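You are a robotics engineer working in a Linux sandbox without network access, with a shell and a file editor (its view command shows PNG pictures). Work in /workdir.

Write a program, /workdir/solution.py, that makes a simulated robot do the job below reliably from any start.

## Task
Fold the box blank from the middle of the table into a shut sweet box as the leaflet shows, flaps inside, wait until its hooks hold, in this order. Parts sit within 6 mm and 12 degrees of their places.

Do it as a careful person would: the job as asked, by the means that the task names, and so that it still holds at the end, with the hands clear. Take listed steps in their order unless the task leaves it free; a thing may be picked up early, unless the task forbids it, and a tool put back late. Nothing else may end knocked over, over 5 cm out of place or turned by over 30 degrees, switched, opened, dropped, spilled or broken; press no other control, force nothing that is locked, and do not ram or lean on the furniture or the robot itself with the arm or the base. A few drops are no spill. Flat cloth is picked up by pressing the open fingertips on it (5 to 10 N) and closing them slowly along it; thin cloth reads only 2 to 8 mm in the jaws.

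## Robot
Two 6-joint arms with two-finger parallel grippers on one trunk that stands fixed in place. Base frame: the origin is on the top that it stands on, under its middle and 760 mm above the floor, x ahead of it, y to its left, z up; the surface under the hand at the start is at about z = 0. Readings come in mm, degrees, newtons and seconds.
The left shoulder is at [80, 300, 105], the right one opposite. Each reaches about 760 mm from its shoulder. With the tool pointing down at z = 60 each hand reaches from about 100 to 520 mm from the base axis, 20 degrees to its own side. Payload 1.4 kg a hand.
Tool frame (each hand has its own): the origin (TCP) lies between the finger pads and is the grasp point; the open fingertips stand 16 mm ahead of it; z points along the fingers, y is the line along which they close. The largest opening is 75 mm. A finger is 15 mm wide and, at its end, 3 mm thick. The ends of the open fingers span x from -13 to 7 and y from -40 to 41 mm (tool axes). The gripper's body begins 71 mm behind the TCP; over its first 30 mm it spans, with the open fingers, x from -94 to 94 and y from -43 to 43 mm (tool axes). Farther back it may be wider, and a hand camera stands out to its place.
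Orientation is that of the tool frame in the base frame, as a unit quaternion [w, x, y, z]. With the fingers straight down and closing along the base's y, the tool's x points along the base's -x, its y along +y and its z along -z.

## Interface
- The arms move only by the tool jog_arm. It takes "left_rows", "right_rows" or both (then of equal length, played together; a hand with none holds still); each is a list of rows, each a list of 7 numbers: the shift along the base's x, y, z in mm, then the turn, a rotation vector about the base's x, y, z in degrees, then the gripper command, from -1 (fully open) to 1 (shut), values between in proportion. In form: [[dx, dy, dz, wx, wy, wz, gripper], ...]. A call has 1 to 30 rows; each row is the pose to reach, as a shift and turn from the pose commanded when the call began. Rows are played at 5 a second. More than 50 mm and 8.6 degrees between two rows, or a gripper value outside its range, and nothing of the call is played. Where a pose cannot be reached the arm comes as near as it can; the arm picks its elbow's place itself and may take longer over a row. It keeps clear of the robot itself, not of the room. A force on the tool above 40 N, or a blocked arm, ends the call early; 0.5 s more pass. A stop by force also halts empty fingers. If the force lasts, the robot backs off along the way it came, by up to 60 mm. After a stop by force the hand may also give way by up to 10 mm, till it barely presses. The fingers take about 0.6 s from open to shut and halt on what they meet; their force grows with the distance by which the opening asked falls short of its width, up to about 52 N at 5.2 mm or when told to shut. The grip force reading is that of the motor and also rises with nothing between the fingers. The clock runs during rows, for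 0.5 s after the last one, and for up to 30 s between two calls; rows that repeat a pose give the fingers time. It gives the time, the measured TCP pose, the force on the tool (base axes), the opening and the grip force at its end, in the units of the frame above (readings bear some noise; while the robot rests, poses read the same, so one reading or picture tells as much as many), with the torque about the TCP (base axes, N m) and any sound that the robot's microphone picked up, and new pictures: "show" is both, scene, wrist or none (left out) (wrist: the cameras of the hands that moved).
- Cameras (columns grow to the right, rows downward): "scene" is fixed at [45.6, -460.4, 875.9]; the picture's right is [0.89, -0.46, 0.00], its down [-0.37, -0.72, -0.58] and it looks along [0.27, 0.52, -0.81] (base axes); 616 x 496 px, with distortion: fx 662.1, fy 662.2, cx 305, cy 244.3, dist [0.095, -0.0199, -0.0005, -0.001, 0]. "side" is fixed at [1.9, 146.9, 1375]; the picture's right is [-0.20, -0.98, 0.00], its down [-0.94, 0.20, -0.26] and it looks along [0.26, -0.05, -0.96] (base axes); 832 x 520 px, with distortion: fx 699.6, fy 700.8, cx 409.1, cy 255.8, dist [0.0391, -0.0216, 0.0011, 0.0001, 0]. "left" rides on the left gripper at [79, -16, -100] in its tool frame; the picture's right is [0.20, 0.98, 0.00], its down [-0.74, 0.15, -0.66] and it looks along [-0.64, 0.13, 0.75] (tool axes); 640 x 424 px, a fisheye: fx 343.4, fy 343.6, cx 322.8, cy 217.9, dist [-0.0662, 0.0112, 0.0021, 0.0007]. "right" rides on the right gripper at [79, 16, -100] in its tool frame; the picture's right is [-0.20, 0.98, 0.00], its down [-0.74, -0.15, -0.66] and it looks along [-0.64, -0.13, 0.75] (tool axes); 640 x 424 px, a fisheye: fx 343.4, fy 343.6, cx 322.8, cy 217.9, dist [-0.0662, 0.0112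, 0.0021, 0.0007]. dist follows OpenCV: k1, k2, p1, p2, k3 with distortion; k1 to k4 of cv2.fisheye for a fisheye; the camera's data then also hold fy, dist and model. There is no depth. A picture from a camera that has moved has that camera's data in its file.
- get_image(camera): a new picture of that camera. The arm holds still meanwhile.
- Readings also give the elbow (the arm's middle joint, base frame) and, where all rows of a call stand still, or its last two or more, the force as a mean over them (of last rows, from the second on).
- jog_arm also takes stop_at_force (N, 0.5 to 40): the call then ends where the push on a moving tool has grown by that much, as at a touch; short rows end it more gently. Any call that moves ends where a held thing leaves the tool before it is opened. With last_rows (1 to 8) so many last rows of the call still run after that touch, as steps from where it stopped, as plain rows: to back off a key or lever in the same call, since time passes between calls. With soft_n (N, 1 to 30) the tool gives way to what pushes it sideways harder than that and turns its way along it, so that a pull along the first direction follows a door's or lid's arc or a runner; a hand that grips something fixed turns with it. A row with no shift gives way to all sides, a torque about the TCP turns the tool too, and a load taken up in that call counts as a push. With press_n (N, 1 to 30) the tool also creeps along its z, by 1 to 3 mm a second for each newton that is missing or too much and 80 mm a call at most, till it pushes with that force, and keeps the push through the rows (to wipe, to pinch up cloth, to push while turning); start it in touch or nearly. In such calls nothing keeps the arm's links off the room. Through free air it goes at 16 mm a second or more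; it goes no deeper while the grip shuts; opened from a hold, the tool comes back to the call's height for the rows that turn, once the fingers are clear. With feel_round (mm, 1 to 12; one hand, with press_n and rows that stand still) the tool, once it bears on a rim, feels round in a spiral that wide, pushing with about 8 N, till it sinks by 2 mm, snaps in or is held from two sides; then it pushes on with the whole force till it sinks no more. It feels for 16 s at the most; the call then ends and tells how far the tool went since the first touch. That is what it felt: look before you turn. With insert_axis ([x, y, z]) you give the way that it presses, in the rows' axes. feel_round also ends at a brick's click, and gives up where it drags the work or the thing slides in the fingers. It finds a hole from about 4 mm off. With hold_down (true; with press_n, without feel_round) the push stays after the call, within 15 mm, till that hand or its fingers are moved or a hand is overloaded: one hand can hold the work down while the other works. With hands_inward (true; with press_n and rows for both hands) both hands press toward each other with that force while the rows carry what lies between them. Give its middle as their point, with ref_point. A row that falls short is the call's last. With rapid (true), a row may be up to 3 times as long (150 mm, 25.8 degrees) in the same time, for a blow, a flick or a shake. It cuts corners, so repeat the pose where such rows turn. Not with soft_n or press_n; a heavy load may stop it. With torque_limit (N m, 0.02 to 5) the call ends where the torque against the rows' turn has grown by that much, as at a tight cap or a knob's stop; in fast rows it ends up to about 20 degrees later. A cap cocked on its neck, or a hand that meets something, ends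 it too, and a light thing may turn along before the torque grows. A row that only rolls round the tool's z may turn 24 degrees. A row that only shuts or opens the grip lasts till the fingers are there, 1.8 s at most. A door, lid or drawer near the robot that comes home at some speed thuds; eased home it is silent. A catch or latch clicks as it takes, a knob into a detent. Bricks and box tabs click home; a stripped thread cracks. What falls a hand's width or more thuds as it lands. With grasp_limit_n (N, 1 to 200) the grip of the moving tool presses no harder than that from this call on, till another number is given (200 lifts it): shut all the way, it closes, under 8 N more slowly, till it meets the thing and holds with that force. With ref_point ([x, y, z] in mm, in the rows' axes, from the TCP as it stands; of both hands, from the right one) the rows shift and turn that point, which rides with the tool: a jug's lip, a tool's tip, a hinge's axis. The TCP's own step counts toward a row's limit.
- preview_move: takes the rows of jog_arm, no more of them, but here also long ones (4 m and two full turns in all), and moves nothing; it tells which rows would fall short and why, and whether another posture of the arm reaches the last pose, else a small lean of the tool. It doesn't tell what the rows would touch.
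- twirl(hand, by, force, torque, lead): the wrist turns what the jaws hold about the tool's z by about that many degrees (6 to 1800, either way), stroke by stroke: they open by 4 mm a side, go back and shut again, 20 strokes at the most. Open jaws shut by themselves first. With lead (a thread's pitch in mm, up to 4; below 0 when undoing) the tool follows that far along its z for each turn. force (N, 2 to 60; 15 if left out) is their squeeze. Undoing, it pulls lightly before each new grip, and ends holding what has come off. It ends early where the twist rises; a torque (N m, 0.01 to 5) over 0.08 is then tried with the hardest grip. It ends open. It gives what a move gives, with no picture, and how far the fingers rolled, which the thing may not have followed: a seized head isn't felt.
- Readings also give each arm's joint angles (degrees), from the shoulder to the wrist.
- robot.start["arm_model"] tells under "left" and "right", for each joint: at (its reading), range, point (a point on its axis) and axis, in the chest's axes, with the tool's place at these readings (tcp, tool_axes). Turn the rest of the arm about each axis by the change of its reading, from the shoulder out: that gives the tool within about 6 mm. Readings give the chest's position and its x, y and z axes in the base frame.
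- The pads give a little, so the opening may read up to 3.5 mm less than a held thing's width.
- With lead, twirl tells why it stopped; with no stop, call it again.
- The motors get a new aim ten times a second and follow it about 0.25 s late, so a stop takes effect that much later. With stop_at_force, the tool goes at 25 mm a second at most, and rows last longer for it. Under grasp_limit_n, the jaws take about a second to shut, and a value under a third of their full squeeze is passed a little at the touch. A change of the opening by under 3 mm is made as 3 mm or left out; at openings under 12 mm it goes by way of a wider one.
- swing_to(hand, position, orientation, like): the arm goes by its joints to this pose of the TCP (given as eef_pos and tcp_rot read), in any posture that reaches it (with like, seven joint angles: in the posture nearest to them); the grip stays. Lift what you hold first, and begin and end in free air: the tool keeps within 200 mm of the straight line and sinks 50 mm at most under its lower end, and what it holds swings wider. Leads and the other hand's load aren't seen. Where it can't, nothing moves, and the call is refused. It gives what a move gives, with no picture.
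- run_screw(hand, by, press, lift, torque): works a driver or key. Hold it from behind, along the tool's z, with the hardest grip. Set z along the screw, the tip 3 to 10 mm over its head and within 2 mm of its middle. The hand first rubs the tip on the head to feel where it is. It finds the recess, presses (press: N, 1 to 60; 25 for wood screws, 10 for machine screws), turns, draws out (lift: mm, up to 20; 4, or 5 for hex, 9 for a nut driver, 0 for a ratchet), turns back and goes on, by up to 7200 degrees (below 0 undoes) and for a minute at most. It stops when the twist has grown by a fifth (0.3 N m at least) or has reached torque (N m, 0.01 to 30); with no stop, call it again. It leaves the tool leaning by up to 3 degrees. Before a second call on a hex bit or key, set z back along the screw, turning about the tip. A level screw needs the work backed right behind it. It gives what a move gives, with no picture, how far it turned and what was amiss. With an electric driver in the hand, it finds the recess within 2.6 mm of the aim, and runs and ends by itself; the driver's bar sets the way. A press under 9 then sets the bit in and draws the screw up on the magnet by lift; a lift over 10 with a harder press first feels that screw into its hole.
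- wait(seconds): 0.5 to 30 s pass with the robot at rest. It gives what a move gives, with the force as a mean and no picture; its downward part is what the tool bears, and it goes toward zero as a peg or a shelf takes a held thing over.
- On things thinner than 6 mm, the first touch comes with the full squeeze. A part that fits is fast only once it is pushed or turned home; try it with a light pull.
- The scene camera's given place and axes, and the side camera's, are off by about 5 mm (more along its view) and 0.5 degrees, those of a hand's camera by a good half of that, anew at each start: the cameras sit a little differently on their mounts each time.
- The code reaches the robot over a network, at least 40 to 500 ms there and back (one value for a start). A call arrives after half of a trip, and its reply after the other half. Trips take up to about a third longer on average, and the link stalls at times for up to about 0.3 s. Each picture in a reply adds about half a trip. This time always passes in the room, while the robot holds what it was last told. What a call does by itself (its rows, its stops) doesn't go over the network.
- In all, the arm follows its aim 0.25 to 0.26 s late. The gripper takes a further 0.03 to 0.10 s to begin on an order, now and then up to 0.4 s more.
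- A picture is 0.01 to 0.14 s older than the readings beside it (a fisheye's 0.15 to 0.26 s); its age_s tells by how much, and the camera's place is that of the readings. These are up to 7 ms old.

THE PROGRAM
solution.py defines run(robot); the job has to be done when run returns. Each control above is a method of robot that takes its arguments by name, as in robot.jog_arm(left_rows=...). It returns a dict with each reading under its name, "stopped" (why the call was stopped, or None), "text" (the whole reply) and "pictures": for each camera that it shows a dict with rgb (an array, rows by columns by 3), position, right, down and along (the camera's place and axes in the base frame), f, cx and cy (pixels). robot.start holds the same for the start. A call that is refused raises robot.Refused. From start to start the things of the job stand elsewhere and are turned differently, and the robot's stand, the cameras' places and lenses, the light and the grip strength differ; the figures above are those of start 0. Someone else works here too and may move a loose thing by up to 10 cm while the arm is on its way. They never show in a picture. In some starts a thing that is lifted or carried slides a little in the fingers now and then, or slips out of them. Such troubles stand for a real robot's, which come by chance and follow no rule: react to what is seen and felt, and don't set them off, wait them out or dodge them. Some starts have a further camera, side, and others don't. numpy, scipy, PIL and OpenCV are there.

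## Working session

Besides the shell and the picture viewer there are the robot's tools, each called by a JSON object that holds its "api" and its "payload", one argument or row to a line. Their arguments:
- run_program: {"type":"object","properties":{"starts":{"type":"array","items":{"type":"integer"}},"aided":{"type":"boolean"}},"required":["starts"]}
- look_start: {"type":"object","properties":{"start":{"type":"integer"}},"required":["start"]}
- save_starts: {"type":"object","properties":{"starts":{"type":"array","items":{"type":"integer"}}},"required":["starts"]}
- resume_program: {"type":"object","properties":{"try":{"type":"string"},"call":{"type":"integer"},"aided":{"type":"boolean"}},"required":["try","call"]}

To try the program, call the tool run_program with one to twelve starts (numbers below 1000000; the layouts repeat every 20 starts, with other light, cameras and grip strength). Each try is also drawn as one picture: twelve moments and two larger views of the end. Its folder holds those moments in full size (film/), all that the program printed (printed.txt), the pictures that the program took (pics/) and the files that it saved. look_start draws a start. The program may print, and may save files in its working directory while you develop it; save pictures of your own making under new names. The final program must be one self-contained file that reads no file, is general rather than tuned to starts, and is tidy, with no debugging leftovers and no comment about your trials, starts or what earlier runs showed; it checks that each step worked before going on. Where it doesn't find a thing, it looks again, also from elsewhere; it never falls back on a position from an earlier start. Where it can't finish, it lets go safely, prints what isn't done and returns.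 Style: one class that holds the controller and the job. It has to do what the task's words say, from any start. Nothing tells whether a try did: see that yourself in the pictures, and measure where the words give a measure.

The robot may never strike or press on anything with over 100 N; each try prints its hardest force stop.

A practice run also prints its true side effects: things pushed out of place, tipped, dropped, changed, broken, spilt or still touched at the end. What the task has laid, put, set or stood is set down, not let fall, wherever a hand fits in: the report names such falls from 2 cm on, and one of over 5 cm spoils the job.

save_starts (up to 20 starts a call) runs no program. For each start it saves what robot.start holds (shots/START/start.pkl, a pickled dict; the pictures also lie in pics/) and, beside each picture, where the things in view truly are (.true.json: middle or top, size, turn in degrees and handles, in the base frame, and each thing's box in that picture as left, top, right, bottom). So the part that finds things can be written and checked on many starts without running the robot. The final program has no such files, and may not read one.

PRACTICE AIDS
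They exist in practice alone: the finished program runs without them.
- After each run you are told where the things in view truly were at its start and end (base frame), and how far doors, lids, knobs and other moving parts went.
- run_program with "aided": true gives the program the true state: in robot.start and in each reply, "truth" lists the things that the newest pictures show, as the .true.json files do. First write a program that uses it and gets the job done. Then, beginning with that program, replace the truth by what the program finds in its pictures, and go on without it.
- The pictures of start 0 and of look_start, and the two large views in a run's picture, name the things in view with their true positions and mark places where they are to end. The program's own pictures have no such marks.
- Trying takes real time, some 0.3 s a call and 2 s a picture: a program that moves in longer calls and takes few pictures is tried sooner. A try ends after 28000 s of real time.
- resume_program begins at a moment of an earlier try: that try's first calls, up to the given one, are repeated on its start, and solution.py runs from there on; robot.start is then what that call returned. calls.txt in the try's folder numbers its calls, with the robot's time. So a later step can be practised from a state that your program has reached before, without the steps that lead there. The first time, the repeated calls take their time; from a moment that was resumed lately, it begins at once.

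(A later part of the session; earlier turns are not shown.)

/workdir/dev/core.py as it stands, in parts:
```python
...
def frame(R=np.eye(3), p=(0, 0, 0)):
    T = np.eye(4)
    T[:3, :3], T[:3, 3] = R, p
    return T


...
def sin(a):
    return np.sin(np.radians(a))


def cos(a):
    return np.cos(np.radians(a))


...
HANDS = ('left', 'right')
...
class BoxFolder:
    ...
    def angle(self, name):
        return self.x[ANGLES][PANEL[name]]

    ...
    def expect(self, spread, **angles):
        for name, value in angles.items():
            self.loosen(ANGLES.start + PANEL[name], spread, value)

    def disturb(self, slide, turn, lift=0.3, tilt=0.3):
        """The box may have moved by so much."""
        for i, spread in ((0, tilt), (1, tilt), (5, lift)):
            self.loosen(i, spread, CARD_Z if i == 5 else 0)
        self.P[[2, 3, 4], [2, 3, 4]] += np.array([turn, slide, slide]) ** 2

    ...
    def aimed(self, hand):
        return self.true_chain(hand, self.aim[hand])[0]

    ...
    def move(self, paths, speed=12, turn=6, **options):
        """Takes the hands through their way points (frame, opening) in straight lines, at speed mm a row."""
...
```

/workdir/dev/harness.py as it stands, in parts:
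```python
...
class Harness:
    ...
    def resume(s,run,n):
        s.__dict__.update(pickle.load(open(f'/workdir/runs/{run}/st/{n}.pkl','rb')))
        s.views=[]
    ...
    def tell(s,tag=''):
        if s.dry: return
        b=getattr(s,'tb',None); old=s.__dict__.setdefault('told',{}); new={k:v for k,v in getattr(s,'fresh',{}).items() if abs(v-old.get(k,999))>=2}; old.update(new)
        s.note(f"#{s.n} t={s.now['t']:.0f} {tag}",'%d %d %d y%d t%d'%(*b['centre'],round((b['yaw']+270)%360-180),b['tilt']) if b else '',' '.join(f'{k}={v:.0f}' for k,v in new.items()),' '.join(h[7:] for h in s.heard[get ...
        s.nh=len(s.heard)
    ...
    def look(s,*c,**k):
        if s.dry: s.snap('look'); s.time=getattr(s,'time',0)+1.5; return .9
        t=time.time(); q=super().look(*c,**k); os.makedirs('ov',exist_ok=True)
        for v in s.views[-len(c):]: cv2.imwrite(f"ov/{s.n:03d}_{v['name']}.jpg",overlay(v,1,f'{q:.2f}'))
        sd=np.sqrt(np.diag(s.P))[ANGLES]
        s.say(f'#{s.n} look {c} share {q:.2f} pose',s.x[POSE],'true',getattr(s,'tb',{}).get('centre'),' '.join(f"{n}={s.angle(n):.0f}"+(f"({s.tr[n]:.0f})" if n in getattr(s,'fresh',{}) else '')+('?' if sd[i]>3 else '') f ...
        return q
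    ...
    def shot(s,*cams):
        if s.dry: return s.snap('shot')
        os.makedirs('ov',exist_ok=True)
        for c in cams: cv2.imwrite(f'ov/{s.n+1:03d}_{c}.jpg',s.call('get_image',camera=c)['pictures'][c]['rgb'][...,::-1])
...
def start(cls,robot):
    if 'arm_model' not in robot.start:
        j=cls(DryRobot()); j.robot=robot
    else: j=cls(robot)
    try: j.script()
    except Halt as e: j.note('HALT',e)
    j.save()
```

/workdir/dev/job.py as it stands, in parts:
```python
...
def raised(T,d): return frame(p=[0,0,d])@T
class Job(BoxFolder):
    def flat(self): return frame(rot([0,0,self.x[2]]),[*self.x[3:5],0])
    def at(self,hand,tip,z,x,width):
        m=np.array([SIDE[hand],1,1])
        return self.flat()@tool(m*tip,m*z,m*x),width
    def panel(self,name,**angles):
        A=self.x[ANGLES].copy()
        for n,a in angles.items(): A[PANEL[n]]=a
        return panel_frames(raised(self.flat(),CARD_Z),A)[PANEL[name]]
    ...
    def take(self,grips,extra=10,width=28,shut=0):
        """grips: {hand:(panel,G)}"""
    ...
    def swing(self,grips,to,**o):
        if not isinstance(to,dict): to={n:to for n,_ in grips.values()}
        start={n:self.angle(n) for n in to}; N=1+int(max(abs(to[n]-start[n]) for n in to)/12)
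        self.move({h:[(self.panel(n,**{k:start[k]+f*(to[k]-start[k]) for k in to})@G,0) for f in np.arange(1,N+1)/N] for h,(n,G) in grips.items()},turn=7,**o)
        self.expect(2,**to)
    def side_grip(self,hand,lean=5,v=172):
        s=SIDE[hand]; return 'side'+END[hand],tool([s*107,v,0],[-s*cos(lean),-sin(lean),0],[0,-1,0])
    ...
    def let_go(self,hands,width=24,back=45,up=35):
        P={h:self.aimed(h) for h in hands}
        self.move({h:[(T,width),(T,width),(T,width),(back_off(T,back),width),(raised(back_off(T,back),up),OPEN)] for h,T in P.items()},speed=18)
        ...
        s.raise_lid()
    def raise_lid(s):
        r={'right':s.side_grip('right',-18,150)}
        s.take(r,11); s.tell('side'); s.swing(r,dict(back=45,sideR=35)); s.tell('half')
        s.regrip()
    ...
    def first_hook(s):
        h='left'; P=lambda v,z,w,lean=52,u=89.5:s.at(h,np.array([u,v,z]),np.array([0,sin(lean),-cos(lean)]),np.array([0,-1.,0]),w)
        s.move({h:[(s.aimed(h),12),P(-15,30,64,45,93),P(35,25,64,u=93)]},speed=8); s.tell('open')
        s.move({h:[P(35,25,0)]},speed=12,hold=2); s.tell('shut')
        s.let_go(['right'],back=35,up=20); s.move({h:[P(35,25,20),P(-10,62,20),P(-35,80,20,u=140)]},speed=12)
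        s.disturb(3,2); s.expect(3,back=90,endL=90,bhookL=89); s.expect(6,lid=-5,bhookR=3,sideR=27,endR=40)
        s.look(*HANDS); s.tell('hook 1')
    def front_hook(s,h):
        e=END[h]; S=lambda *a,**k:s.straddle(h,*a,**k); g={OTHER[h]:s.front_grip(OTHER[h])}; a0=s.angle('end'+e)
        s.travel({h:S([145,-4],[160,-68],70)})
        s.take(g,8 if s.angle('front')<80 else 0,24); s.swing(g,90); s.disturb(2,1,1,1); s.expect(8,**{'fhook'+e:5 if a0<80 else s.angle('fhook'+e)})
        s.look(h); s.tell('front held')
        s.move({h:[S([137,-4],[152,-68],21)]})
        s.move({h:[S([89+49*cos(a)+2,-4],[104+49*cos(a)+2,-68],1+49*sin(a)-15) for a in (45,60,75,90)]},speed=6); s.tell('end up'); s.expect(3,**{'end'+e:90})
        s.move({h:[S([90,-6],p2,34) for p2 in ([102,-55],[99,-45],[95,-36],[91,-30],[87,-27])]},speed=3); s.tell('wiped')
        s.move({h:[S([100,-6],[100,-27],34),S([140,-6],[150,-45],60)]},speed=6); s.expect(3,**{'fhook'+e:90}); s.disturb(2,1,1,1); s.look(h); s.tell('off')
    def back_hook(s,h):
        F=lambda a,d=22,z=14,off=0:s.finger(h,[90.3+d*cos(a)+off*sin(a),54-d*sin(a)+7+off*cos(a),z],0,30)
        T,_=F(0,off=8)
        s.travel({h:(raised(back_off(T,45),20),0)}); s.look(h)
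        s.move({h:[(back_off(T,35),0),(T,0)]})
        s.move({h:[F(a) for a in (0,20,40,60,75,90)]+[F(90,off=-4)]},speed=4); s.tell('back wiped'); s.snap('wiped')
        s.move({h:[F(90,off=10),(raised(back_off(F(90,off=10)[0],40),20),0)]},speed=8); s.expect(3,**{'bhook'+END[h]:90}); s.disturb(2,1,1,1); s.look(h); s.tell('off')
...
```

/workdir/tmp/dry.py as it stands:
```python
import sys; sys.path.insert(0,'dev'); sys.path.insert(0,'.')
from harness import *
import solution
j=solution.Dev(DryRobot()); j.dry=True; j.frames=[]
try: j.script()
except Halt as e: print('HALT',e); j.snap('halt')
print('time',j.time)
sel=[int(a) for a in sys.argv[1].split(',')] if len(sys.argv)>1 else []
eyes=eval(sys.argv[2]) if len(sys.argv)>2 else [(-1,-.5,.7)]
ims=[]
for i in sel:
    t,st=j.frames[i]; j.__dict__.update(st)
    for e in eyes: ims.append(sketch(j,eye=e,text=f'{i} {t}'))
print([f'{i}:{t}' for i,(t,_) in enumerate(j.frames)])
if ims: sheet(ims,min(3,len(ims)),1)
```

```bash
cd /workdir; sed -n 1,60p runs/019_start0/full.txt | cut -c1-330; echo ======; grep -n -A3 -E "^#(6[3-9]|7[0-2]) " runs/015_start0/full.txt | cut -c1-330 | head -60
```

```text
#59 t=118.2 take:38 | r at [134.5 135.2  75.9] err [ 1.3 -0.7 -1.1] [ 0.2 -0.3 -0.3] F [ 0.5 -1.   0.6] w 74.9
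      T: [272.0, -2.0, 1.0] endL=91 fhookL=17 sideR=32 front=54 bhookR=23 bhookL=60 cornerR=16 back=0 endR=41 lid=-0 sideL=30 tuck=32 fhookR=2
#61 look ('right',) share 0.92 pose [ -0.2  -0.  -89.1 268.2  -1.4   1.4] true [272.0, -2.0, 1.0] front=50(54)? back=-1(0) lid=1(-0) tuck=28(31) endR=42(41)? fhookR=5(2)? bhookR=22(23) sideR=32(32) cornerR=17(16) endL=91(91) fhookL=20(17) bhookL=59(59) sideL=29(30) cornerL=43 3.3s
#62 t=122.3 take:40 | r at [102.6 149.1  12.6] err [ 0.8 -0.8  0.1] [-0.1 -0.  -0.1] F [ 0.8 -2.9  0.3] w 27.6
      T: [272.0, -2.0, 1.0] sideR=32 endL=91 fhookL=17 bhookR=23 cornerR=16 front=54 bhookL=59 lid=-0 back=0 tuck=31 endR=41 sideL=30 fhookR=2
#63 t=124.2 take:41 | r at [102.3 150.2  12.5] err [0.5 0.2 0. ] [0.1 0.  0.1] F [0.2 0.3 0.4] w 0.3
      T: [272.0, -3.0, 1.0] sideR=42 endL=91 fhookL=17 bhookR=23 cornerR=16 front=54 bhookL=59 lid=-0 back=1 tuck=31 endR=41 sideL=30 fhookR=2
== #63 t=124 side 272 -3 1 y-90 t0 sideR=42 front=54 bhookL=59 tuck=31 
#64 t=126.7 swing:46 | r at [104.6 112.6  74.7] err [ 0.9 -0.4 -1.2] [ 0.1 -0.3  0.1] F [-1.1  4.2 -3.7] w 0.3
      T: [271.0, -3.0, 2.0] sideR=34 endL=92 fhookL=17 bhookR=23 cornerR=16 bhookL=59 front=54 endR=40 lid=1 back=46 tuck=31 sideL=30 fhookR=2 cornerL=41
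== #64 t=127 half 271 -3 2 y-91 t1 sideR=34 back=46 
#65 t=127.9 regrip:114 | r at [104.1 113.1  75.7] err [ 0.4  0.1 -0.2] [ 0.1 -0.3  0.1] F [ 0.4  1.1 -1.7] w 4.7
      T: [271.0, -2.0, 1.0] sideR=36 endL=91 fhookL=17 bhookR=23 cornerR=16 bhookL=59 front=54 endR=40 lid=1 back=44 tuck=31 sideL=30 fhookR=2 cornerL=41
#66 t=129.9 regrip:114 | r at [104.  113.5  75.9] err [ 0.4  0.4 -0. ] [0.3 0.  0. ] F [-0.1 -4.4 -0.4] w 4.7
      T: [271.0, -2.0, 5.0] sideR=38 endL=94 fhookL=17 bhookR=23 cornerR=16 bhookL=59 front=54 lid=1 endR=40 back=38 tuck=31 sideL=30 fhookR=2
== #66 t=130 forked 271 -2 5 y-90 t2 sideR=38 endL=94 back=38 
#67 t=131.5 regrip:114 | r at [104.4 113.4  75.3] err [ 0.8  0.4 -0.6] [ 0.2 -0.1 -0.2] F [1.  2.4 0.2] w 0.3
      T: [272.0, -1.0, 5.0] sideR=33 endL=94 fhookL=17 bhookR=23 cornerR=16 bhookL=59 front=54 lid=10 endR=40 back=35 tuck=31 sideL=30 fhookR=2
#68 t=134.0 swing:46 | r at [107.4  53.3  96.5] err [1.5 2.9 0.5] [ 0.8 -0.2 -0.5] F [-1.3  4.3  1.5] w 0.3
      T: [271.0, -2.0, 5.0] sideR=22 endL=94 fhookL=17 bhookL=59 bhookR=4 cornerR=16 endR=38 front=54 sideL=30 back=86 lid=-3 fhookR=2 tuck=31 cornerL=41
== #68 t=134 back up 271 -2 5 y-90 t2 sideR=22 bhookR=4 endR=38 sideL=30 back=86 lid=-3 
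#69 t=135.0 regrip:116 | r at [106.9  53.3  94.6] err [1.  2.9 2.6] [ 1.1  0.1 -0.4] F [ 1.1 -0.1  3.9] w 0.3
      T: [272.0, -1.0, 4.0] sideR=23 endL=94 fhookL=17 bhookL=59 bhookR=4 cornerR=16 endR=38 front=54 sideL=30 back=86 lid=-3 fhookR=2 tuck=31 cornerL=41
== #69 t=135 pressed 272 -1 4 y-90 t2  
    > heard: thud
#70 t=138.4 first_hook:119 | l at [-92.2  34.2  24. ] err [ 0.7 -0.8  0.1] [ 0.1 -0.  -0.1] F [-3.1 -0.4  1.2] w 64.2
      T: [271.0, -1.0, 4.0] bhookL=51 endL=85 sideR=22 bhookR=4 cornerR=16 sideL=30 fhookL=17 endR=38 back=86 lid=-3 front=53 cornerL=41 fhookR=2 tuck=30
== #70 t=138 open 271 -1 4 y-90 t2 bhookL=51 endL=85 
    > heard: thud, thud
#71 t=140.2 first_hook:120 | l at [-89.9  33.7  23.5] err [-0.5 -1.3 -0.4] [ 0.  -1.   0.9] F [-4.2 -1.6  0.3] w 1.6
      T: [273.0, -2.0, 4.0] bhookL=91 endL=90 sideR=23 bhookR=4 cornerR=16 sideL=29 fhookL=17 endR=38 back=85 lid=-2 front=53 cornerL=41 fhookR=2 tuck=30
== #71 t=140 shut 273 -2 4 y-90 t2 bhookL=91 endL=90 
#72 t=142.6 let_go:57 | r at [136.7  40.2 124.7] err [ 0.3  0.6 -0.6] [ 0.1 -0.1 -0. ] F [-2.8 -2.9 -2.2] w 74.6
      T: [273.0, -1.0, 1.0] bhookL=91 endL=90 sideR=25 cornerR=16 sideL=29 fhookL=17 back=85 bhookR=4 lid=-3 endR=38 front=53 cornerL=41 fhookR=2 tuck=30
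#73 t=145.8 first_hook:121 | l at [-139.  -35.   79.] err [ 0.7  0.  -0. ] [ 0.2 -0.2 -0.3] F [ 1.6  1.3 -0. ] w 20.3
      T: [260.0, -20.0, 1.0] endL=53 fhookL=17 endR=38 bhookL=63 fhookR=2 bhookR=4 front=53 sideL=29 sideR=25 back=2 lid=-3 cornerR=16 cornerL=41
#76 look ('left', 'right') share 0.07 pose [ -0.    0.  -90.4 269.6  -2.1   1.2] true [260.0, -20.0, 1.0] front=52(53) back=91(2) lid=-5(-3) tuck=28 endR=44(38) fhookR=5(2)? bhookR=3(4)? sideR=27(25)? cornerR=17(16) endL=90(53) fhookL=20(17) bhookL=89(63) sideL=29(29) cornerL=43(41) 3.0s
== #76 t=147 hook 1 260 -20 1 y-79 t0 endL=53 bhookL=63 sideR=25 back=2 
#78 t=159.3 front_hook:126 | l at [-155.3  -35.6   67.2] err [-1.  -0.   0.8] [-0.1  0.4 -0.2] F [-0.7  2.6 -0.3] w 66.8
      T: [260.0, -20.0, 1.0] endL=53 bhookL=63 endR=38 fhookL=17 fhookR=2 bhookR=4 sideL=29 sideR=25 front=53 back=2 cornerL=41 lid=-3 cornerR=16
#79 t=166.2 take:38 | r at [ 66.8 -83.8  84.7] err [-0.  -1.  -0.4] [-0.2  0.1  0. ] F [-2.3  0.2  1.9] w 74.6
      T: [260.0, -20.0, 1.0] front=53 endL=53 fhookR=2 bhookL=63 fhookL=17 endR=38 sideL=29 back=2 bhookR=4 cornerL=41 lid=-3
#81 look ('right',) share 0.09 pose [ -0.   -0.  -89.7 267.5  -1.7   1.2] true [260.0, -20.0, 1.0] front=49(53) back=92(2) lid=-4(-3) tuck=28 endR=44(38) fhookR=5(2)? bhookR=3(4)? sideR=30 cornerR=17 endL=90(53) fhookL=20(17) bhookL=89(63) sideL=29(29) cornerL=43(41) 2.5s
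#82 t=170.9 take:40 | r at [ 36.3 -68.9  21.9] err [ 1.3 -0.7  0. ] [ 0.1 -0.  -0.3] F [ 2.6 -1.5 -0.4] w 24.2
      T: [260.0, -20.0, 1.0] front=53 fhookR=2 endL=53 endR=38 bhookL=63 fhookL=17 back=2 sideL=29 bhookR=4 cornerL=41 lid=-3 sideR=25
#83 t=172.4 take:41 | r at [ 34.5 -66.3  24.7] err [-0.5  1.8  2.9] [0.9 0.  0.3] F [-0.6 -0.3 -0.7] w 0.3
      T: [269.0, -27.0, 7.0] front=56 fhookR=2 endL=53 fhookL=17 endR=38 bhookL=63 back=2 bhookR=4 sideL=29 lid=-3 sideR=25 cornerL=41
#84 t=174.4 swing:46 | r at [ 33.4 -49.4  29. ] err [-1.6  4.6  3. ] [ 1.7  0.4 -0.1] F [ 1.4 -3.2  3.1] w 0.3
      T: [275.0, -29.0, 8.0] front=88 fhookR=2 fhookL=4 endL=51 endR=38 back=2 bhookL=62 bhookR=5 sideL=29 lid=-3 sideR=25
#86 look ('left',) share 0.15 pose [  0.3   0.  -89.7 267.8  -1.4   1.1] true [275.0, -29.0, 8.0] front=90(88) back=92(2) lid=-4(-3) tuck=28 endR=43(38) fhookR=5(2)? bhookR=3(5)? sideR=30(25) cornerR=17 endL=90(51) fhookL=19(4)? bhookL=89(62) sideL=29(29) cornerL=43 3.0s
== #86 t=176 front held 275 -29 8 y-90 t5 front=88 fhookL=4 endL=51 
#87 t=178.3 front_hook:129 | l at [-146.9  -35.3   17.5] err [-0.5  0.3  0.6] [-0.1 -0.1 -0. ] F [-1.8  4.2 -0.6] w 66.8
      T: [275.0, -29.0, 8.0] front=88 fhookL=4 endL=51 fhookR=2 endR=38 bhookL=62 back=2 bhookR=5 sideL=29 lid=-3 sideR=25
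#88 t=181.3 front_hook:130 | l at [-101.4  -35.8   31.7] err [-0.9 -0.2  0.6] [ 0.  -0.2  0.2] F [ 0.2  2.9 -0.2] w 66.8
      T: [275.0, -29.0, 8.0] front=88 fhookL=4 endL=51 fhookR=2 endR=38 bhookL=62 back=2 bhookR=5 sideL=29 lid=-3 sideR=25 cornerL=41 tuck=30 cornerR=16
== #88 t=181 end up 275 -29 8 y-91 t4  
#89 t=184.2 front_hook:131 | l at [-95.3 -28.4  24.8] err [ -4.8 -11.6  -5.3] [-3.   0.7 -0.3] F [-1.6 -0.5 -1.8] w 21.6
      T: [282.0, -36.0, 6.0] front=87 fhookL=6 endL=51 fhookR=2 endR=38 bhookL=62 back=2 bhookR=5 sideL=29 lid=-3 sideR=25 cornerL=41 tuck=29 cornerR=16
== #89 t=184 wiped 282 -36 6 y-93 t4  
#90 t=187.2 front_hook:132 | l at [-147.4  -25.2   56. ] err [-0.3 -0.1  0.2] [ 0.  -0.2 -0.1] F [ 1.1 -3.2 -0.3] w 38.5
======
11:#64 t=119.7 script:12 | l at [-89.1  34.2  22.7] err [ 0.5 -0.9 -0.3] [-0.4 -0.1 -0.3] F [-2.5 -1.4  0.5] w 1.3
12-      T: [283.0, -4.0, 2.0] bhookL=91 endL=90 sideR=18 cornerR=16 sideL=30 fhookL=17 back=86 bhookR=4 endR=39 lid=-7 front=50 tuck=31 cornerL=41 fhookR=10
13-== #64 t=119.7 shut T: ([283.0, -4.0, 2.0], -92, 1) bhookL=91 endL=90 sideR=18 cornerR=16 sideL=30 fhookL=17 back=86 bhookR=4 endR=39 lid=-7 front=50 tuck=31 cornerL=41 fhookR=10 | thud
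14:#66 t=123.3 script:13 | l at [-90.5  -9.5  67.7] err [-0.6  0.2 -0.6] [0.1 0.1 0.2] F [-2.7  0.8 -1.4] w 20.3
15-      T: [283.0, -3.0, 5.0] sideR=17 cornerR=16 endL=90 fhookL=17 bhookL=89 sideL=30 bhookR=2 front=49 endR=39 cornerL=41 lid=-8 back=89 tuck=31 fhookR=10
16-== #66 t=123.3 left off T: ([283.0, -3.0, 5.0], -92, 2) sideR=17 cornerR=16 endL=90 fhookL=17 bhookL=89 sideL=30 bhookR=2 front=49 endR=39 cornerL=41 lid=-8 back=89 tuck=31 fhookR=10 | 
17:#67 t=124.3 swing:49 | r at [105.3  51.4 118.3] err [-0.1 -0.9 -0.1] [-0.4  0.1 -0.2] F [ 0.2  2.8 -0.5] w 0.5
18-      T: [282.0, -2.0, 2.0] sideR=17 cornerR=16 endL=90 fhookL=17 sideL=30 bhookL=89 bhookR=2 cornerL=41 endR=39 front=49 lid=-6 back=90 tuck=31 fhookR=10
19-== #67 t=124.3 lid T: ([282.0, -2.0, 2.0], -92, 2) sideR=17 cornerR=16 endL=90 fhookL=17 sideL=30 bhookL=89 bhookR=2 cornerL=41 endR=39 front=49 lid=-6 back=90 tuck=31 fhookR=10 | 
20:#68 t=127.3 script:15 | r at [134.2  43.  121.7] err [ 0.4 -0.3 -0.1] [ 0.1  0.  -0.4] F [-0.9  0.2 -0.6] w 20.3
21-      T: [282.0, -2.0, 1.0] sideR=17 endL=90 cornerR=16 fhookL=17 sideL=30 bhookL=89 bhookR=2 cornerL=41 front=49 endR=39 lid=-6 back=90 tuck=31 fhookR=10
22-== #68 t=127.3 right off T: ([282.0, -2.0, 1.0], -93, 0) sideR=17 endL=90 cornerR=16 fhookL=17 sideL=30 bhookL=89 bhookR=2 cornerL=41 front=49 endR=39 lid=-6 back=90 tuck=31 fhookR=10 | 
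23-== #69 t=129.1  T: ([282.0, -2.0, 1.0], -93, 0) sideR=17 endL=90 cornerR=16 fhookL=17 sideL=30 bhookL=89 bhookR=2 cornerL=41 front=49 endR=39 lid=-6 back=90 tuck=31 fhookR=10 | 
```

View /workdir/runs/019_start0/film.png

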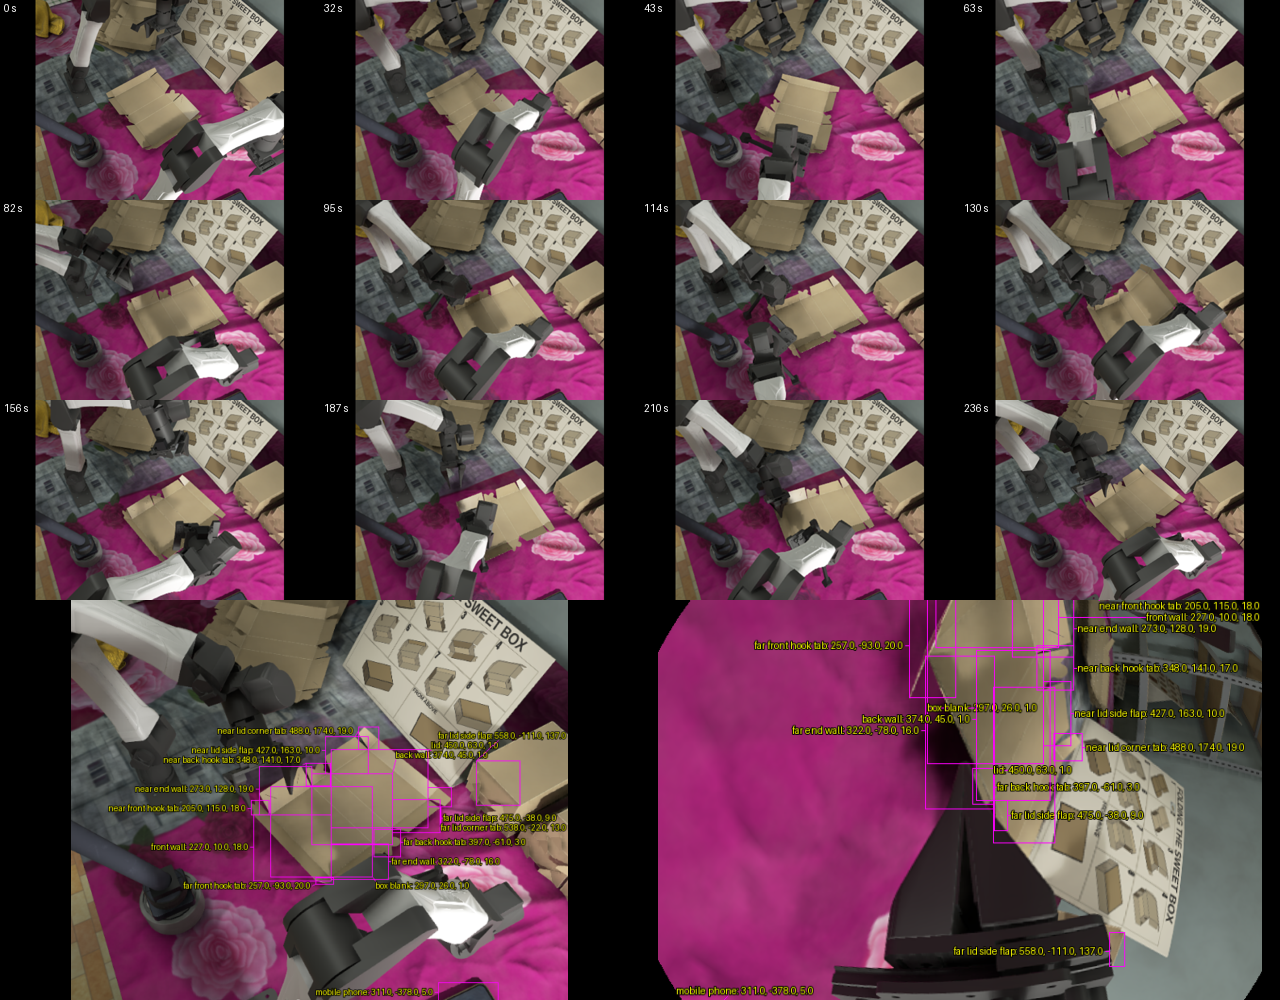

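```bash
cd /workdir; python - <<'E'
import re
s=open('dev/job.py').read()
s=s.replace("""        s.move({h:[P(35,25,0)]},speed=12,hold=2); s.tell('shut')
""","""        s.move({h:[P(35,25,5)]},speed=12,hold=1); s.tell('loose')
        T=s.aimed('right'); s.move({'right':[(frame(p=s.flat()[:3,:3]@[0,-9,-1])@T,0)]},speed=5,hold=1); s.tell('pushed')
        s.move({h:[P(35,25,0)]},hold=3); s.tell('shut')
        s.move({'right':[(frame(p=s.flat()[:3,:3]@[0,-4,3])@T,0)]})
""")
open('dev/job.py','w').write(s)
E
cat > solution.py <<'E'
import sys; sys.path.insert(0,'/workdir/dev')
from harness import *
from job import *
class Dev(Harness,Job):
    def script(s):
        s.resume('019_start0',69)
        s.first_hook(); s.shot('scene')
        if not s.dry and s.tr['back']<80: return
        s.front_hook('left'); s.let_go(['right']); s.front_hook('right'); s.back_hook('right')
        s.let_go(['left']); s.tell('end')
def run(robot): start(Dev,robot)
E
python tmp/dry.py | head -8
```

```text
  first_hook:119 l rows 12 margin 33 r.f/sideR=-1 l.f/sideL=5 l.f/endL=6 r.f/cornerR=8 r.rack/cornerR=8 l.rack/sideL=10 l.rack/cornerL=10 l.f/cornerL=11
  first_hook:120 l rows 3 margin 34 r.f/sideR=-1 l.f/endL=1 l.rack/endL=1 l.f/bhookL=5 l.f/sideL=5 r.f/cornerR=8 r.rack/cornerR=8 l.rack/sideL=10 l.rack/cornerL=10
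  first_hook:121 r rows 2 margin 26 r.f/sideR=-1 l.f/endL=1 l.rack/endL=1 l.f/bhookL=5 l.f/sideL=9 r.rack/cornerR=9 r.f/cornerR=9 l.rack/sideL=10 l.rack/cornerL=10
  first_hook:122 l rows 1 margin 34 l.f/endL=-1 l.rack/endL=1 r.f/sideR=4 l.f/bhookL=7 l.f/sideL=9 l.rack/sideL=10 l.rack/cornerL=10 r.f/cornerR=11 r.rack/cornerR=11
  first_hook:123 r rows 1 margin 28 l.f/endL=-1 r.f/sideR=-1 l.rack/endL=1 l.f/bhookL=7 r.rack/cornerR=9 r.f/cornerR=9 l.f/sideL=9 l.rack/sideL=10 l.rack/cornerL=10
  let_go:57 r rows 7 margin 27 l.f/endL=-1 l.rack/endL=1 l.f/bhookL=7 r.f/sideR=9 r.f/cornerR=9 l.f/sideL=9 l.rack/sideL=10 l.rack/cornerL=10 l.f/cornerL=11
  first_hook:124 l rows 11 margin 34 l.f/bhookL=-0 l.f/cornerL=6 l.f/sideL=6 l.f/endL=7 l.rack/endL=9 l.rack/sideL=10 l.rack/cornerL=10
  front_hook:129 l rows 37 margin 18 l.cam/PILE=2 l.f/sideL=10
```

{"api": "resume_program", "payload": {
  "try": "runs/019_start0",
  "call": 69,
  "aided": true
}}

```text
start 0: the program ran to its end; ended at 153 s after 11 calls; force stops 0; side effects: none; picture: runs/020_start0/film.png
truly, at the start (base frame, mm): box blank middle [290.0, -10.0, 1.0], turned -81.0 degrees; far front hook tab middle [426.0, 342.0, 26.0], turned to 20.0 degrees (shut 90.0, open 0.0); far lid corner tab middle [359.0, 224.0, 14.0], turned to 16.0 degrees (shut 90.0, open 0.0); far front hook tab middle [355.0, 400.0, 12.0], turned to -0.0 degrees (shut 90.0, open 0.0); far end wall middle [478.0, 396.0, 25.0], turned to 22.0 degrees (shut 90.0, open 0.0); front wall middle [342.0, 408.0, 20.0], turned to 13.0 degrees (shut 90.0, open 0.0); near lid corner tab middle [343.0, 399.0, 3.0], turned to 0.0 degrees (shut 90.0, open 0.0); near lid corner tab middle [334.0, 395.0, 2.0], turned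 to 0.0 degrees (shut 90.0, open 0.0); near lid corner tab middle [337.0, 410.0, 4.0], turned to 0.0 degrees (shut 90.0, open 0.0); mobile phone middle [311.0, -378.0, 5.0], turned -93.0 degrees; far lid side flap middle [367.0, 161.0, 11.0], turned to 33.9 degrees (shut 90.0, open 0.0); near lid corner tab middle [300.0, 392.0, 1.0], turned to 0.0 degrees (shut 90.0, open 0.0); tuck flap middle [256.0, 210.0, 9.0], turned to 34.0 degrees (shut 90.0, open 0.0); box blank middle [392.0, 468.0, 16.0], turned -130.0 degrees; near lid side flap middle [603.0, -261.0, 139.0], turned to 88.7 degrees (shut 90.0, open 0.0); front wall middle [322.0, 462.0, 14.0], turned to -0.0 degrees (shut 90.0, open 0.0)
truly, at the end (base frame, mm): box blank middle [261.0, -21.0, 1.0], turned -169.0 degrees; near end wall middle [242.0, 81.0, 20.0], turned to 53.4 degrees (shut 90.0, open 0.0); near front hook tab middle [178.0, 72.0, 22.0], turned to 16.8 degrees (shut 90.0, open 0.0); near back hook tab middle [318.0, 90.0, 17.0], turned to 62.2 degrees (shut 90.0, open 0.0); far end wall middle [282.0, -127.0, 16.0], turned to 38.0 degrees (shut 90.0, open 0.0); far front hook tab middle [215.0, -140.0, 19.0], turned to 1.5 degrees (shut 90.0, open 0.0); far back hook tab middle [357.0, -113.0, 2.0], turned to 4.0 degrees (shut 90.0, open 0.0); front wall middle [193.0, -34.0, 21.0], turned to 52.7 degrees (shut 90.0, open 0.0); near lid side flap middle [397.0, 110.0, 10.0], turned to 29.1 degrees (shut 90.0, open 0.0); far lid side flap middle [436.0, -93.0, 9.0], turned to 26.0 degrees (shut 90.0, open 0.0); back wall middle [339.0, -6.0, 1.0], turned to 1.3 degrees (shut 90.0, open 0.0); lid middle [415.0, 9.0, 1.0], turned to -1.9 degrees (shut 90.0, open 0.0); near lid corner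 tab middle [457.0, 118.0, 20.0], turned to 40.8 degrees (shut 90.0, open 0.0); far lid corner tab middle [499.0, -81.0, 13.0], turned to 15.5 degrees (shut 90.0, open 0.0); mobile phone middle [311.0, -378.0, 5.0], turned -93.0 degrees; far lid side flap middle [558.0, -111.0, 137.0], turned to 88.7 degrees (shut 90.0, open 0.0)
truly, parts that move: far front hook tab turns from 90 (shut) to 0 (open) degrees: 20 at the start, 20 to 20 on the way, 20 at the end; far lid corner tab turns from 90 (shut) to 0 (open) degrees: 16 at the start, 15.5 to 16 on the way, 15.5 at the end; far front hook tab turns from 90 (shut) to 0 (open) degrees: -0 at the start, -0 to -0 on the way, -0 at the end; far end wall turns from 90 (shut) to 0 (open) degrees: 22 at the start, 22 to 41.1 on the way, 38 at the end; front wall turns from 90 (shut) to 0 (open) degrees: 13 at the start, 13 to 13 on the way, 13 at the end; near lid corner tab turns from 90 (shut) to 0 (open) degrees: 0 at the start, 0 to 0 on the way, 0 at the end; near lid corner tab turns from 90 (shut) to 0 (open) degrees: 0 at the start, 0 to 0 on the way, 0 at the end; near lid corner tab turns from 90 (shut) to 0 (open) degrees: 0 at the start, 0 to 0 on the way, 0 at the end
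#70 t=138 open 271 -1 4 y-90 t2 bhookL=51 endL=85 
#71 t=140 loose 272 0 4 y-91 t2 bhookL=89 endL=90 
#72 t=141 pushed 268 3 4 y-93 t2 sideR=19 
#73 t=143 shut 271 -2 4 y-91 t2 sideR=23 lid=-1 
#79 t=151 hook 1 261 -21 1 y-79 t0 endL=53 bhookL=62 sideR=26 back=1
```

```bash
cd /workdir; sed -n 1,22p runs/020_start0/full.txt | cut -c1-260; ls runs/020_start0 runs/020_start0/film; grep -E "^(6[0-9]|7[0-9])" runs/015_start0/calls.txt | cut -c1-200 | head; sed -n 1,10p runs/015_start0/full.txt | cut -c1-300
```

```text
    > heard: thud
#70 t=138.4 first_hook:119 | l at [-92.2  34.2  24. ] err [ 0.7 -0.8  0.1] [ 0.1 -0.  -0.1] F [-2.3 -1.4  0.7] w 64.2
      T: [271.0, -1.0, 4.0] bhookL=51 endL=85 sideR=22 bhookR=4 cornerR=16 sideL=30 fhookL=17 endR=38 back=86 lid=-3 front=53 cornerL=41 fhookR=2 tuck=30
== #70 t=138 open 271 -1 4 y-90 t2 bhookL=51 endL=85 
#71 t=139.9 first_hook:120 | l at [-91.1  33.9  23.4] err [-1.6 -1.1 -0.5] [ 0.1  0.6 -0.2] F [-2.7 -0.4  0.1] w 6.0
      T: [272.0, 0.0, 4.0] bhookL=89 endL=90 sideR=22 bhookR=4 cornerR=16 sideL=29 fhookL=17 back=85 endR=38 lid=-2 front=53 cornerL=41 fhookR=2 tuck=30
== #71 t=140 loose 272 0 4 y-91 t2 bhookL=89 endL=90 
#72 t=141.3 first_hook:121 | r at [105.8  45.4  94.7] err [-0.   4.   3.7] [ 1.4  0.3 -0.2] F [1.5 2.5 1.8] w 0.3
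      T: [268.0, 3.0, 4.0] bhookL=90 endL=90 sideR=19 bhookR=4 cornerR=16 sideL=29 fhookL=17 back=85 endR=38 lid=-2 front=53 cornerL=41 fhookR=2 tuck=30
== #72 t=141 pushed 268 3 4 y-93 t2 sideR=19 
#73 t=143.1 first_hook:122 | l at [-90.   34.5  24. ] err [-0.5 -0.5  0.1] [ 0.2 -0.7  0.8] F [-1.  -1.7  1.5] w 1.8
      T: [271.0, -2.0, 4.0] bhookL=91 endL=90 sideR=23 bhookR=4 cornerR=16 sideL=29 fhookL=17 endR=38 back=85 lid=-1 front=53 cornerL=41 fhookR=2 tuck=30
== #73 t=143 shut 271 -2 4 y-91 t2 sideR=23 lid=-1 
#74 t=144.1 first_hook:123 | r at [108.6  53.3  96. ] err [2.7 6.9 1. ] [ 1.7 -0.4 -1.3] F [ 2.3 -0.6 -1.7] w 0.3
      T: [272.0, -4.0, 5.0] bhookL=91 endL=90 sideR=24 bhookR=4 cornerR=16 sideL=29 fhookL=17 endR=38 back=85 lid=-1 front=53 cornerL=41 fhookR=2 tuck=30
#75 t=146.5 let_go:57 | r at [137.2  35.9 128.2] err [ 0.7  0.3 -0. ] [ 0.2 -0.2 -0.1] F [-2.1 -3.  -1.8] w 74.9
      T: [273.0, -2.0, 1.0] bhookL=91 endL=90 sideR=26 cornerR=16 sideL=29 fhookL=17 back=85 lid=-2 bhookR=4 front=53 endR=38 cornerL=41 fhookR=2 tuck=30
#76 t=149.7 first_hook:124 | l at [-139.   -34.7   78.8] err [ 0.8  0.2 -0.3] [ 0.1 -0.3 -0.1] F [ 1.7 -0.1  0.8] w 20.3
      T: [261.0, -21.0, 1.0] endL=53 fhookL=17 bhookL=62 endR=38 fhookR=2 bhookR=4 front=53 sideL=29 sideR=26 back=1 lid=-2 cornerL=41 cornerR=16
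#79 look ('left', 'right') share 0.06 pose [ -0.    0.  -90.  268.4  -0.6   1.2] true [261.0, -21.0, 1.0] front=50(53)? back=90(1) lid=-7(-2) tuck=28 endR=40(38)? fhookR=5(2)? bhookR=3(4)? sideR=27(26)? cornerR=17(16) endL=90(53) fhookL=20(17) bhookL=89(62) si
== #79 t=151 hook 1 261 -21 1 y-79 t0 endL=53 bhookL=62 sideR=26 back=1 
runs/020_start0:
calls.txt
film
film.png
full.txt
ov
pics
printed.txt
solution.py
st

runs/020_start0/film:
00_112s.png
01_118s.png
02_118s.png
03_127s.png
04_134s.png
05_134s.png
06_141s.png
07_141s.png
08_150s.png
09_152s.png
10_152s.png
11_153s.png
60 111.7 s jog_arm
61 113.7 s jog_arm
62 115.9 s jog_arm
63 116.2 s get_image
64 119.7 s jog_arm
65 120.0 s get_image
66 123.3 s jog_arm
67 124.3 s jog_arm
68 127.3 s jog_arm
69 129.1 s wait
#60 t=111.7 swing:49 | r at [106.4  62.4 117.7] err [ 1.   1.8 -0.3] [ 0.7 -0.6 -0.6] F [-1.8 -3.6 -0.9] w 0.5
      T: [282.0, -4.0, 3.0] sideR=18 endL=91 fhookL=17 cornerR=16 bhookL=60 bhookR=2 front=50 sideL=30 endR=39 back=89 lid=-9 tuck=32 cornerL=41 fhookR=10
== #60 t=111.7 lid back T: ([282.0, -4.0, 3.0], -91, 1) sideR=18 endL=91 fhookL=17 cornerR=16 bhookL=60 bhookR=2 front=50 sideL=30 endR=39 back=89 lid=-9 tuck=32 cornerL=41 fhookR=10 | 
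#61 t=113.7 script:10 | l at [-93.8 -15.3  27.2] err [-0.7 -0.5 -1. ] [-0.2  0.1  0.2] F [2.4 1.4 0.4] w 64.2
      T: [280.0, -3.0, 2.0] sideR=18 endL=87 fhookL=17 cornerR=16 bhookL=55 bhookR=4 sideL=30 front=50 endR=39 back=87 lid=-9 tuck=32 cornerL=41 fhookR=10
== #61 t=113.7 open T: ([280.0, -3.0, 2.0], -91, 1) sideR=18 endL=87 fhookL=17 cornerR=16 bhookL=55 bhookR=4 sideL=30 front=50 endR=39 back=87 lid=-9 tuck=32 cornerL=41 fhookR=10 | 
#62 t=115.9 script:11 | l at [-93.9  34.9  23. ] err [-0.8 -0.2 -0. ] [ 0.1  0.1 -0.1] F [-3.  -3.  -0.4] w 64.2
      T: [280.0, -3.0, 2.0] bhookL=53 sideR=18 endL=86 cornerR=16 sideL=30 fhookL=17 bhookR=4 back=87 endR=39 lid=-9 tuck=32 front=50 cornerL=41 fhookR=10
== #62 t=115.9 there T: ([280.0, -3.0, 2.0], -91, 1) bhookL=53 sideR=18 endL=86 cornerR=16 sideL=30 fhookL=17 bhookR=4 back=87 endR=39 lid=-9 tuck=32 front=50 cornerL=41 fhookR=10 | 
    > heard: thud
```

```bash
cd /workdir; cat > solution.py <<'E'
import sys; sys.path.insert(0,'/workdir/dev')
from harness import *
from job import *
class Dev(Harness,Job):
    def script(s):
        s.resume('019_start0',63)
        s.move({'right':[(s.aimed('right'),0)]},hold=2,grasp_limit_n=5); s.tell('light')
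        s0=s.angle('sideR')
        def P(f):
            lean=np.interp(f,[0,.3,1],[-18,-18,20])
            return s.panel('sideR',back=92*f,lid=-9*f,sideR=s0+f*(22-s0))@s.side_grip('right',lean,150)[1],0
        for a,b in ((0,.5),(.5,.75),(.75,1)):
            s.move({'right':[P(f) for f in np.linspace(a,b,5)[1:]]},turn=7); s.tell(f'{b}')
        s.expect(2,back=92,lid=-9,sideR=22)
        s.move({'right':[(raised(s.aimed('right'),-4),0)]}); s.tell('pressed')
        s.first_hook(); s.shot('scene')
def run(robot): start(Dev,robot)
E
python tmp/dry.py | head -8
```

```text
  script:7 r rows 1 margin 46 r.f/sideR=-0 l.f/endL=-0 r.w5/FAR=4 r.f/table=12
  script:13 r rows 8 margin 32 l.f/endL=-0 r.f/sideR=1
  script:13 r rows 4 margin 29 l.f/endL=-0
  script:13 r rows 4 margin 29 l.f/endL=-0
  script:15 r rows 1 margin 28 r.f/sideR=-1 l.f/endL=-0 r.rack/cornerR=8 r.f/cornerR=8
  first_hook:119 l rows 12 margin 33 r.f/sideR=-1 l.f/sideL=5 l.f/endL=6 r.rack/cornerR=8 r.f/cornerR=8 l.rack/sideL=10 l.rack/cornerL=10 l.f/cornerL=11
  first_hook:120 l rows 3 margin 34 r.f/sideR=-1 l.f/endL=1 l.rack/endL=1 l.f/bhookL=5 l.f/sideL=5 r.rack/cornerR=8 r.f/cornerR=8 l.rack/sideL=10 l.rack/cornerL=10
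  first_hook:121 r rows 2 margin 26 r.f/sideR=-1 l.f/endL=1 l.rack/endL=1 l.f/bhookL=5 l.f/sideL=9 r.f/cornerR=9 r.rack/cornerR=9 l.rack/sideL=10 l.rack/cornerL=10
```

{"api": "resume_program", "payload": {
  "try": "runs/019_start0",
  "call": 63,
  "aided": true
}}

```text
start 0: the program ran to its end; ended at 134 s after 6 calls; force stops 0; side effects: blank wing a is still touched; blank end b is still touched; picture: runs/021_start0/film.png
truly, at the start (base frame, mm): box blank middle [290.0, -10.0, 1.0], turned -81.0 degrees; far front hook tab middle [426.0, 342.0, 26.0], turned to 20.0 degrees (shut 90.0, open 0.0); far lid corner tab middle [359.0, 224.0, 14.0], turned to 16.0 degrees (shut 90.0, open 0.0); far front hook tab middle [355.0, 400.0, 12.0], turned to -0.0 degrees (shut 90.0, open 0.0); far end wall middle [478.0, 396.0, 25.0], turned to 22.0 degrees (shut 90.0, open 0.0); front wall middle [342.0, 408.0, 20.0], turned to 13.0 degrees (shut 90.0, open 0.0); near lid corner tab middle [343.0, 399.0, 3.0], turned to 0.0 degrees (shut 90.0, open 0.0); near lid corner tab middle [334.0, 395.0, 2.0], turned to 0.0 degrees (shut 90.0, open 0.0); near lid corner tab middle [337.0, 410.0, 4.0], turned to 0.0 degrees (shut 90.0, open 0.0); mobile phone middle [311.0, -378.0, 5.0], turned -93.0 degrees; far lid side flap middle [367.0, 161.0, 11.0], turned to 33.9 degrees (shut 90.0, open 0.0); near lid corner tab middle [300.0, 392.0, 1.0], turned to 0.0 degrees (shut 90.0, open 0.0); tuck flap middle [256.0, 210.0, 9.0], turned to 34.0 degrees (shut 90.0, open 0.0); box blank middle [392.0, 468.0, 16.0], turned -130.0 degrees; near lid side flap middle [603.0, -261.0, 139.0], turned to 88.7 degrees (shut 90.0, open 0.0); front wall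 middle [322.0, 462.0, 14.0], turned to -0.0 degrees (shut 90.0, open 0.0)
truly, at the end (base frame, mm): box blank middle [249.0, -2.0, 34.0], turned 168.0 degrees; far lid side flap middle [337.0, -100.0, 122.0], turned to 9.0 degrees (shut 90.0, open 0.0); near end wall middle [265.0, 77.0, 26.0], turned to 116.6 degrees (shut 90.0, open 0.0); far back hook tab middle [304.0, -112.0, 79.0], turned to 22.7 degrees (shut 90.0, open 0.0); near front hook tab middle [207.0, 116.0, 15.0], turned to 24.7 degrees (shut 90.0, open 0.0); far lid corner tab middle [339.0, -75.0, 182.0], turned to 15.6 degrees (shut 90.0, open 0.0); front wall middle [180.0, 19.0, 51.0], turned to 45.5 degrees (shut 90.0, open 0.0); far end wall middle [230.0, -94.0, 88.0], turned to 40.3 degrees (shut 90.0, open 0.0); near back hook tab middle [344.0, 81.0, 8.0], turned to 45.3 degrees (shut 90.0, open 0.0); lid middle [360.0, -5.0, 83.0], turned to 83.9 degrees (shut 90.0, open 0.0); back wall middle [326.0, -18.0, 34.0], turned to 0.4 degrees (shut 90.0, open 0.0); near lid side flap middle [376.0, 91.0, 46.0], turned to 12.5 degrees (shut 90.0, open 0.0); tuck flap middle [364.0, 19.0, 145.0], turned to 30.6 degrees (shut 90.0, open 0.0); near lid corner tab middle [371.0, 111.0, 105.0], turned to 41.0 degrees (shut 90.0, open 0.0); far front hook tab middle [161.0, -80.0, 89.0], turned to 1.6 degrees (shut 90.0, open 0.0); far lid side flap middle [558.0, -111.0, 137.0], turned to 88.7 degrees (shut 90.0, open 0.0)
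truly, parts that move: far front hook tab turns from 90 (shut) to 0 (open) degrees: 20 at the start, 20 to 20 on the way, 20 at the end; far lid corner tab turns from 90 (shut) to 0 (open) degrees: 16 at the start, 15.6 to 16 on the way, 15.6 at the end; far front hook tab turns from 90 (shut) to 0 (open) degrees: -0 at the start, -0 to -0 on the way, -0 at the end; far end wall turns from 90 (shut) to 0 (open) degrees: 22 at the start, 22 to 41.1 on the way, 40.3 at the end; front wall turns from 90 (shut) to 0 (open) degrees: 13 at the start, 13 to 13 on the way, 13 at the end; near lid corner tab turns from 90 (shut) to 0 (open) degrees: 0 at the start, 0 to 0 on the way, 0 at the end; near lid corner tab turns from 90 (shut) to 0 (open) degrees: 0 at the start, 0 to 0 on the way, 0 at the end; near lid corner tab turns from 90 (shut) to 0 (open) degrees: 0 at the start, 0 to 0 on the way, 0 at the end
#64 t=126 light 272 -3 1 y-90 t0  
#65 t=128 0.5 268 -7 17 y-92 t10 sideR=24 endL=100 lid=22 back=17 
#66 t=130 0.75 261 -11 31 y-96 t19 sideR=15 endL=109 fhookL=20 front=47 bhookL=56 lid=61 back=1 sideL=27 
#67 t=131 1 254 -10 36 y-100 t22 sideR=13 endL=113 fhookL=24 bhookL=46 lid=84 sideL=13 
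#68 t=132 pressed 254 -11 35 y-99 t22  
HALT an arm fell short of its way
```

```bash
cd /workdir; python - <<'E'
s=open('dev/job.py').read()
a=s.index("    def raise_lid(s):"); b=s.index("    def front_hook(s,h):")
s=s[:a]+'''    def over_end(s,h,u,v,z,w,lean,tip=0):
        return s.at(h,np.array([u,v,z]),np.array([sin(tip),sin(lean),-cos(lean)]),np.array([0,-1.,0]),w)
    def raise_lid(s):
        r={'right':s.side_grip('right',-18,150)}
        s.take(r,11); s.tell('side')
        s.pin()
    def pin(s):
        h='left'; r={'right':s.side_grip('right',-18,150)}
        s.move({h:[(s.aimed(h),12)]},hold=1); s.move({h:[s.over_end(h,62,-15,22,62,30,3),s.over_end(h,61,-15,2,62,30,3)]},speed=6); s.tell('pinned')
        s.swing(r,dict(back=45,sideR=35)); s.tell('half')
        r={'right':s.side_grip('right',20,150)}; T=s.panel('sideR')@r['right'][1]
        s.move({'right':[(s.aimed('right'),4)]},hold=1); s.move({'right':[(T,4)]},turn=7); s.tell('forked'); s.move({'right':[(T,0)]},hold=2)
        s.swing(r,dict(back=96,sideR=22,lid=-12)); s.tell('back up'); s.expect(2,back=90,lid=-6)
        s.move({'right':[(raised(s.aimed('right'),-5),0)]}); s.tell('pressed')
    def first_hook(s):
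        h='left'; P=lambda v,z,w,lean=52,u=89.5:s.over_end(h,u,v,z,w,lean)
        s.move({h:[P(-15,20,64,35,65),P(-15,30,64,45,93),P(35,25,64,u=93)]},speed=9); s.tell('open')
        s.move({h:[P(35,25,0)]},hold=3); s.tell('shut')
        s.let_go(['right'],back=35,up=20); s.move({h:[P(35,25,20),P(-10,62,20),P(-35,80,20,u=140)]},speed=12)
        s.disturb(3,2); s.expect(3,back=90,endL=90,bhookL=89); s.expect(6,lid=-5,bhookR=3,sideR=27,endR=40)
        s.look(*HANDS); s.tell('hook 1')
'''+s[b:]
open('dev/job.py','w').write(s)
E
cat > solution.py <<'E'
import sys; sys.path.insert(0,'/workdir/dev')
from harness import *
from job import *
class Dev(Harness,Job):
    def script(s):
        s.resume('019_start0',63); s.expect(2,sideR=43)
        s.pin(); s.first_hook(); s.shot('scene')
        if not s.dry and s.tr['back']<80: return
        s.front_hook('left'); s.let_go(['right']); s.front_hook('right'); s.back_hook('right')
        s.let_go(['left']); s.tell('end')
def run(robot): start(Dev,robot)
E
python tmp/dry.py | head -14
```

```text
  pin:116 l rows 1 margin 42 r.f/sideR=-1 r.w5/FAR=4 l.f/endL=6 r.f/table=12
  pin:116 l rows 9 margin 44 l.f/table=-3 l.f/floor=-1 r.f/sideR=-1 l.f/endL=1 r.w5/FAR=4 r.f/table=12
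  swing:46 r rows 8 margin 17 l.f/table=-3 l.f/floor=-1 r.f/sideR=1 l.f/endL=1
  pin:119 r rows 1 margin 17 l.f/table=-3 l.f/floor=-1 l.f/endL=1 r.f/sideR=2
  pin:119 r rows 6 margin 23 l.f/table=-3 l.f/floor=-1 l.f/endL=1 r.f/sideR=1 r.f/cornerR=7 r.rack/cornerR=7
  pin:119 r rows 1 margin 39 l.f/table=-3 l.f/floor=-1 r.f/sideR=-1 l.f/endL=1 r.rack/cornerR=7 r.f/cornerR=7
  swing:46 r rows 10 margin 27 l.f/table=-3 l.f/floor=-1 l.f/endL=1 r.f/sideR=1
  pin:121 r rows 1 margin 26 l.f/table=-3 l.f/floor=-1 r.f/sideR=0 l.f/endL=1 l.f/sideL=7 r.rack/cornerR=10 r.f/cornerR=10
  first_hook:124 l rows 13 margin 33 r.f/sideR=0 l.f/floor=2 l.f/table=3 l.f/endL=4 l.f/sideL=5 r.rack/cornerR=10 r.f/cornerR=10 l.rack/cornerL=10 l.rack/sideL=10
  first_hook:125 l rows 3 margin 34 l.f/endL=-1 r.f/sideR=0 l.rack/endL=1 l.f/sideL=5 l.f/bhookL=6 r.rack/cornerR=10 r.f/cornerR=10 l.rack/cornerL=10 l.rack/sideL=10
  let_go:57 r rows 7 margin 26 l.f/endL=-1 l.rack/endL=1 l.f/bhookL=7 r.f/sideR=8 l.f/sideL=9 r.f/cornerR=10 l.rack/cornerL=10 l.rack/sideL=10 l.f/cornerL=11
  first_hook:126 l rows 11 margin 34 l.f/bhookL=0 l.f/cornerL=6 l.f/sideL=6 l.f/endL=7 l.rack/endL=9 l.rack/cornerL=10 l.rack/sideL=10
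  front_hook:131 l rows 37 margin 18 l.cam/PILE=2 l.f/sideL=10
  take:38 r rows 20 margin 18 l.cam/PILE=2
```

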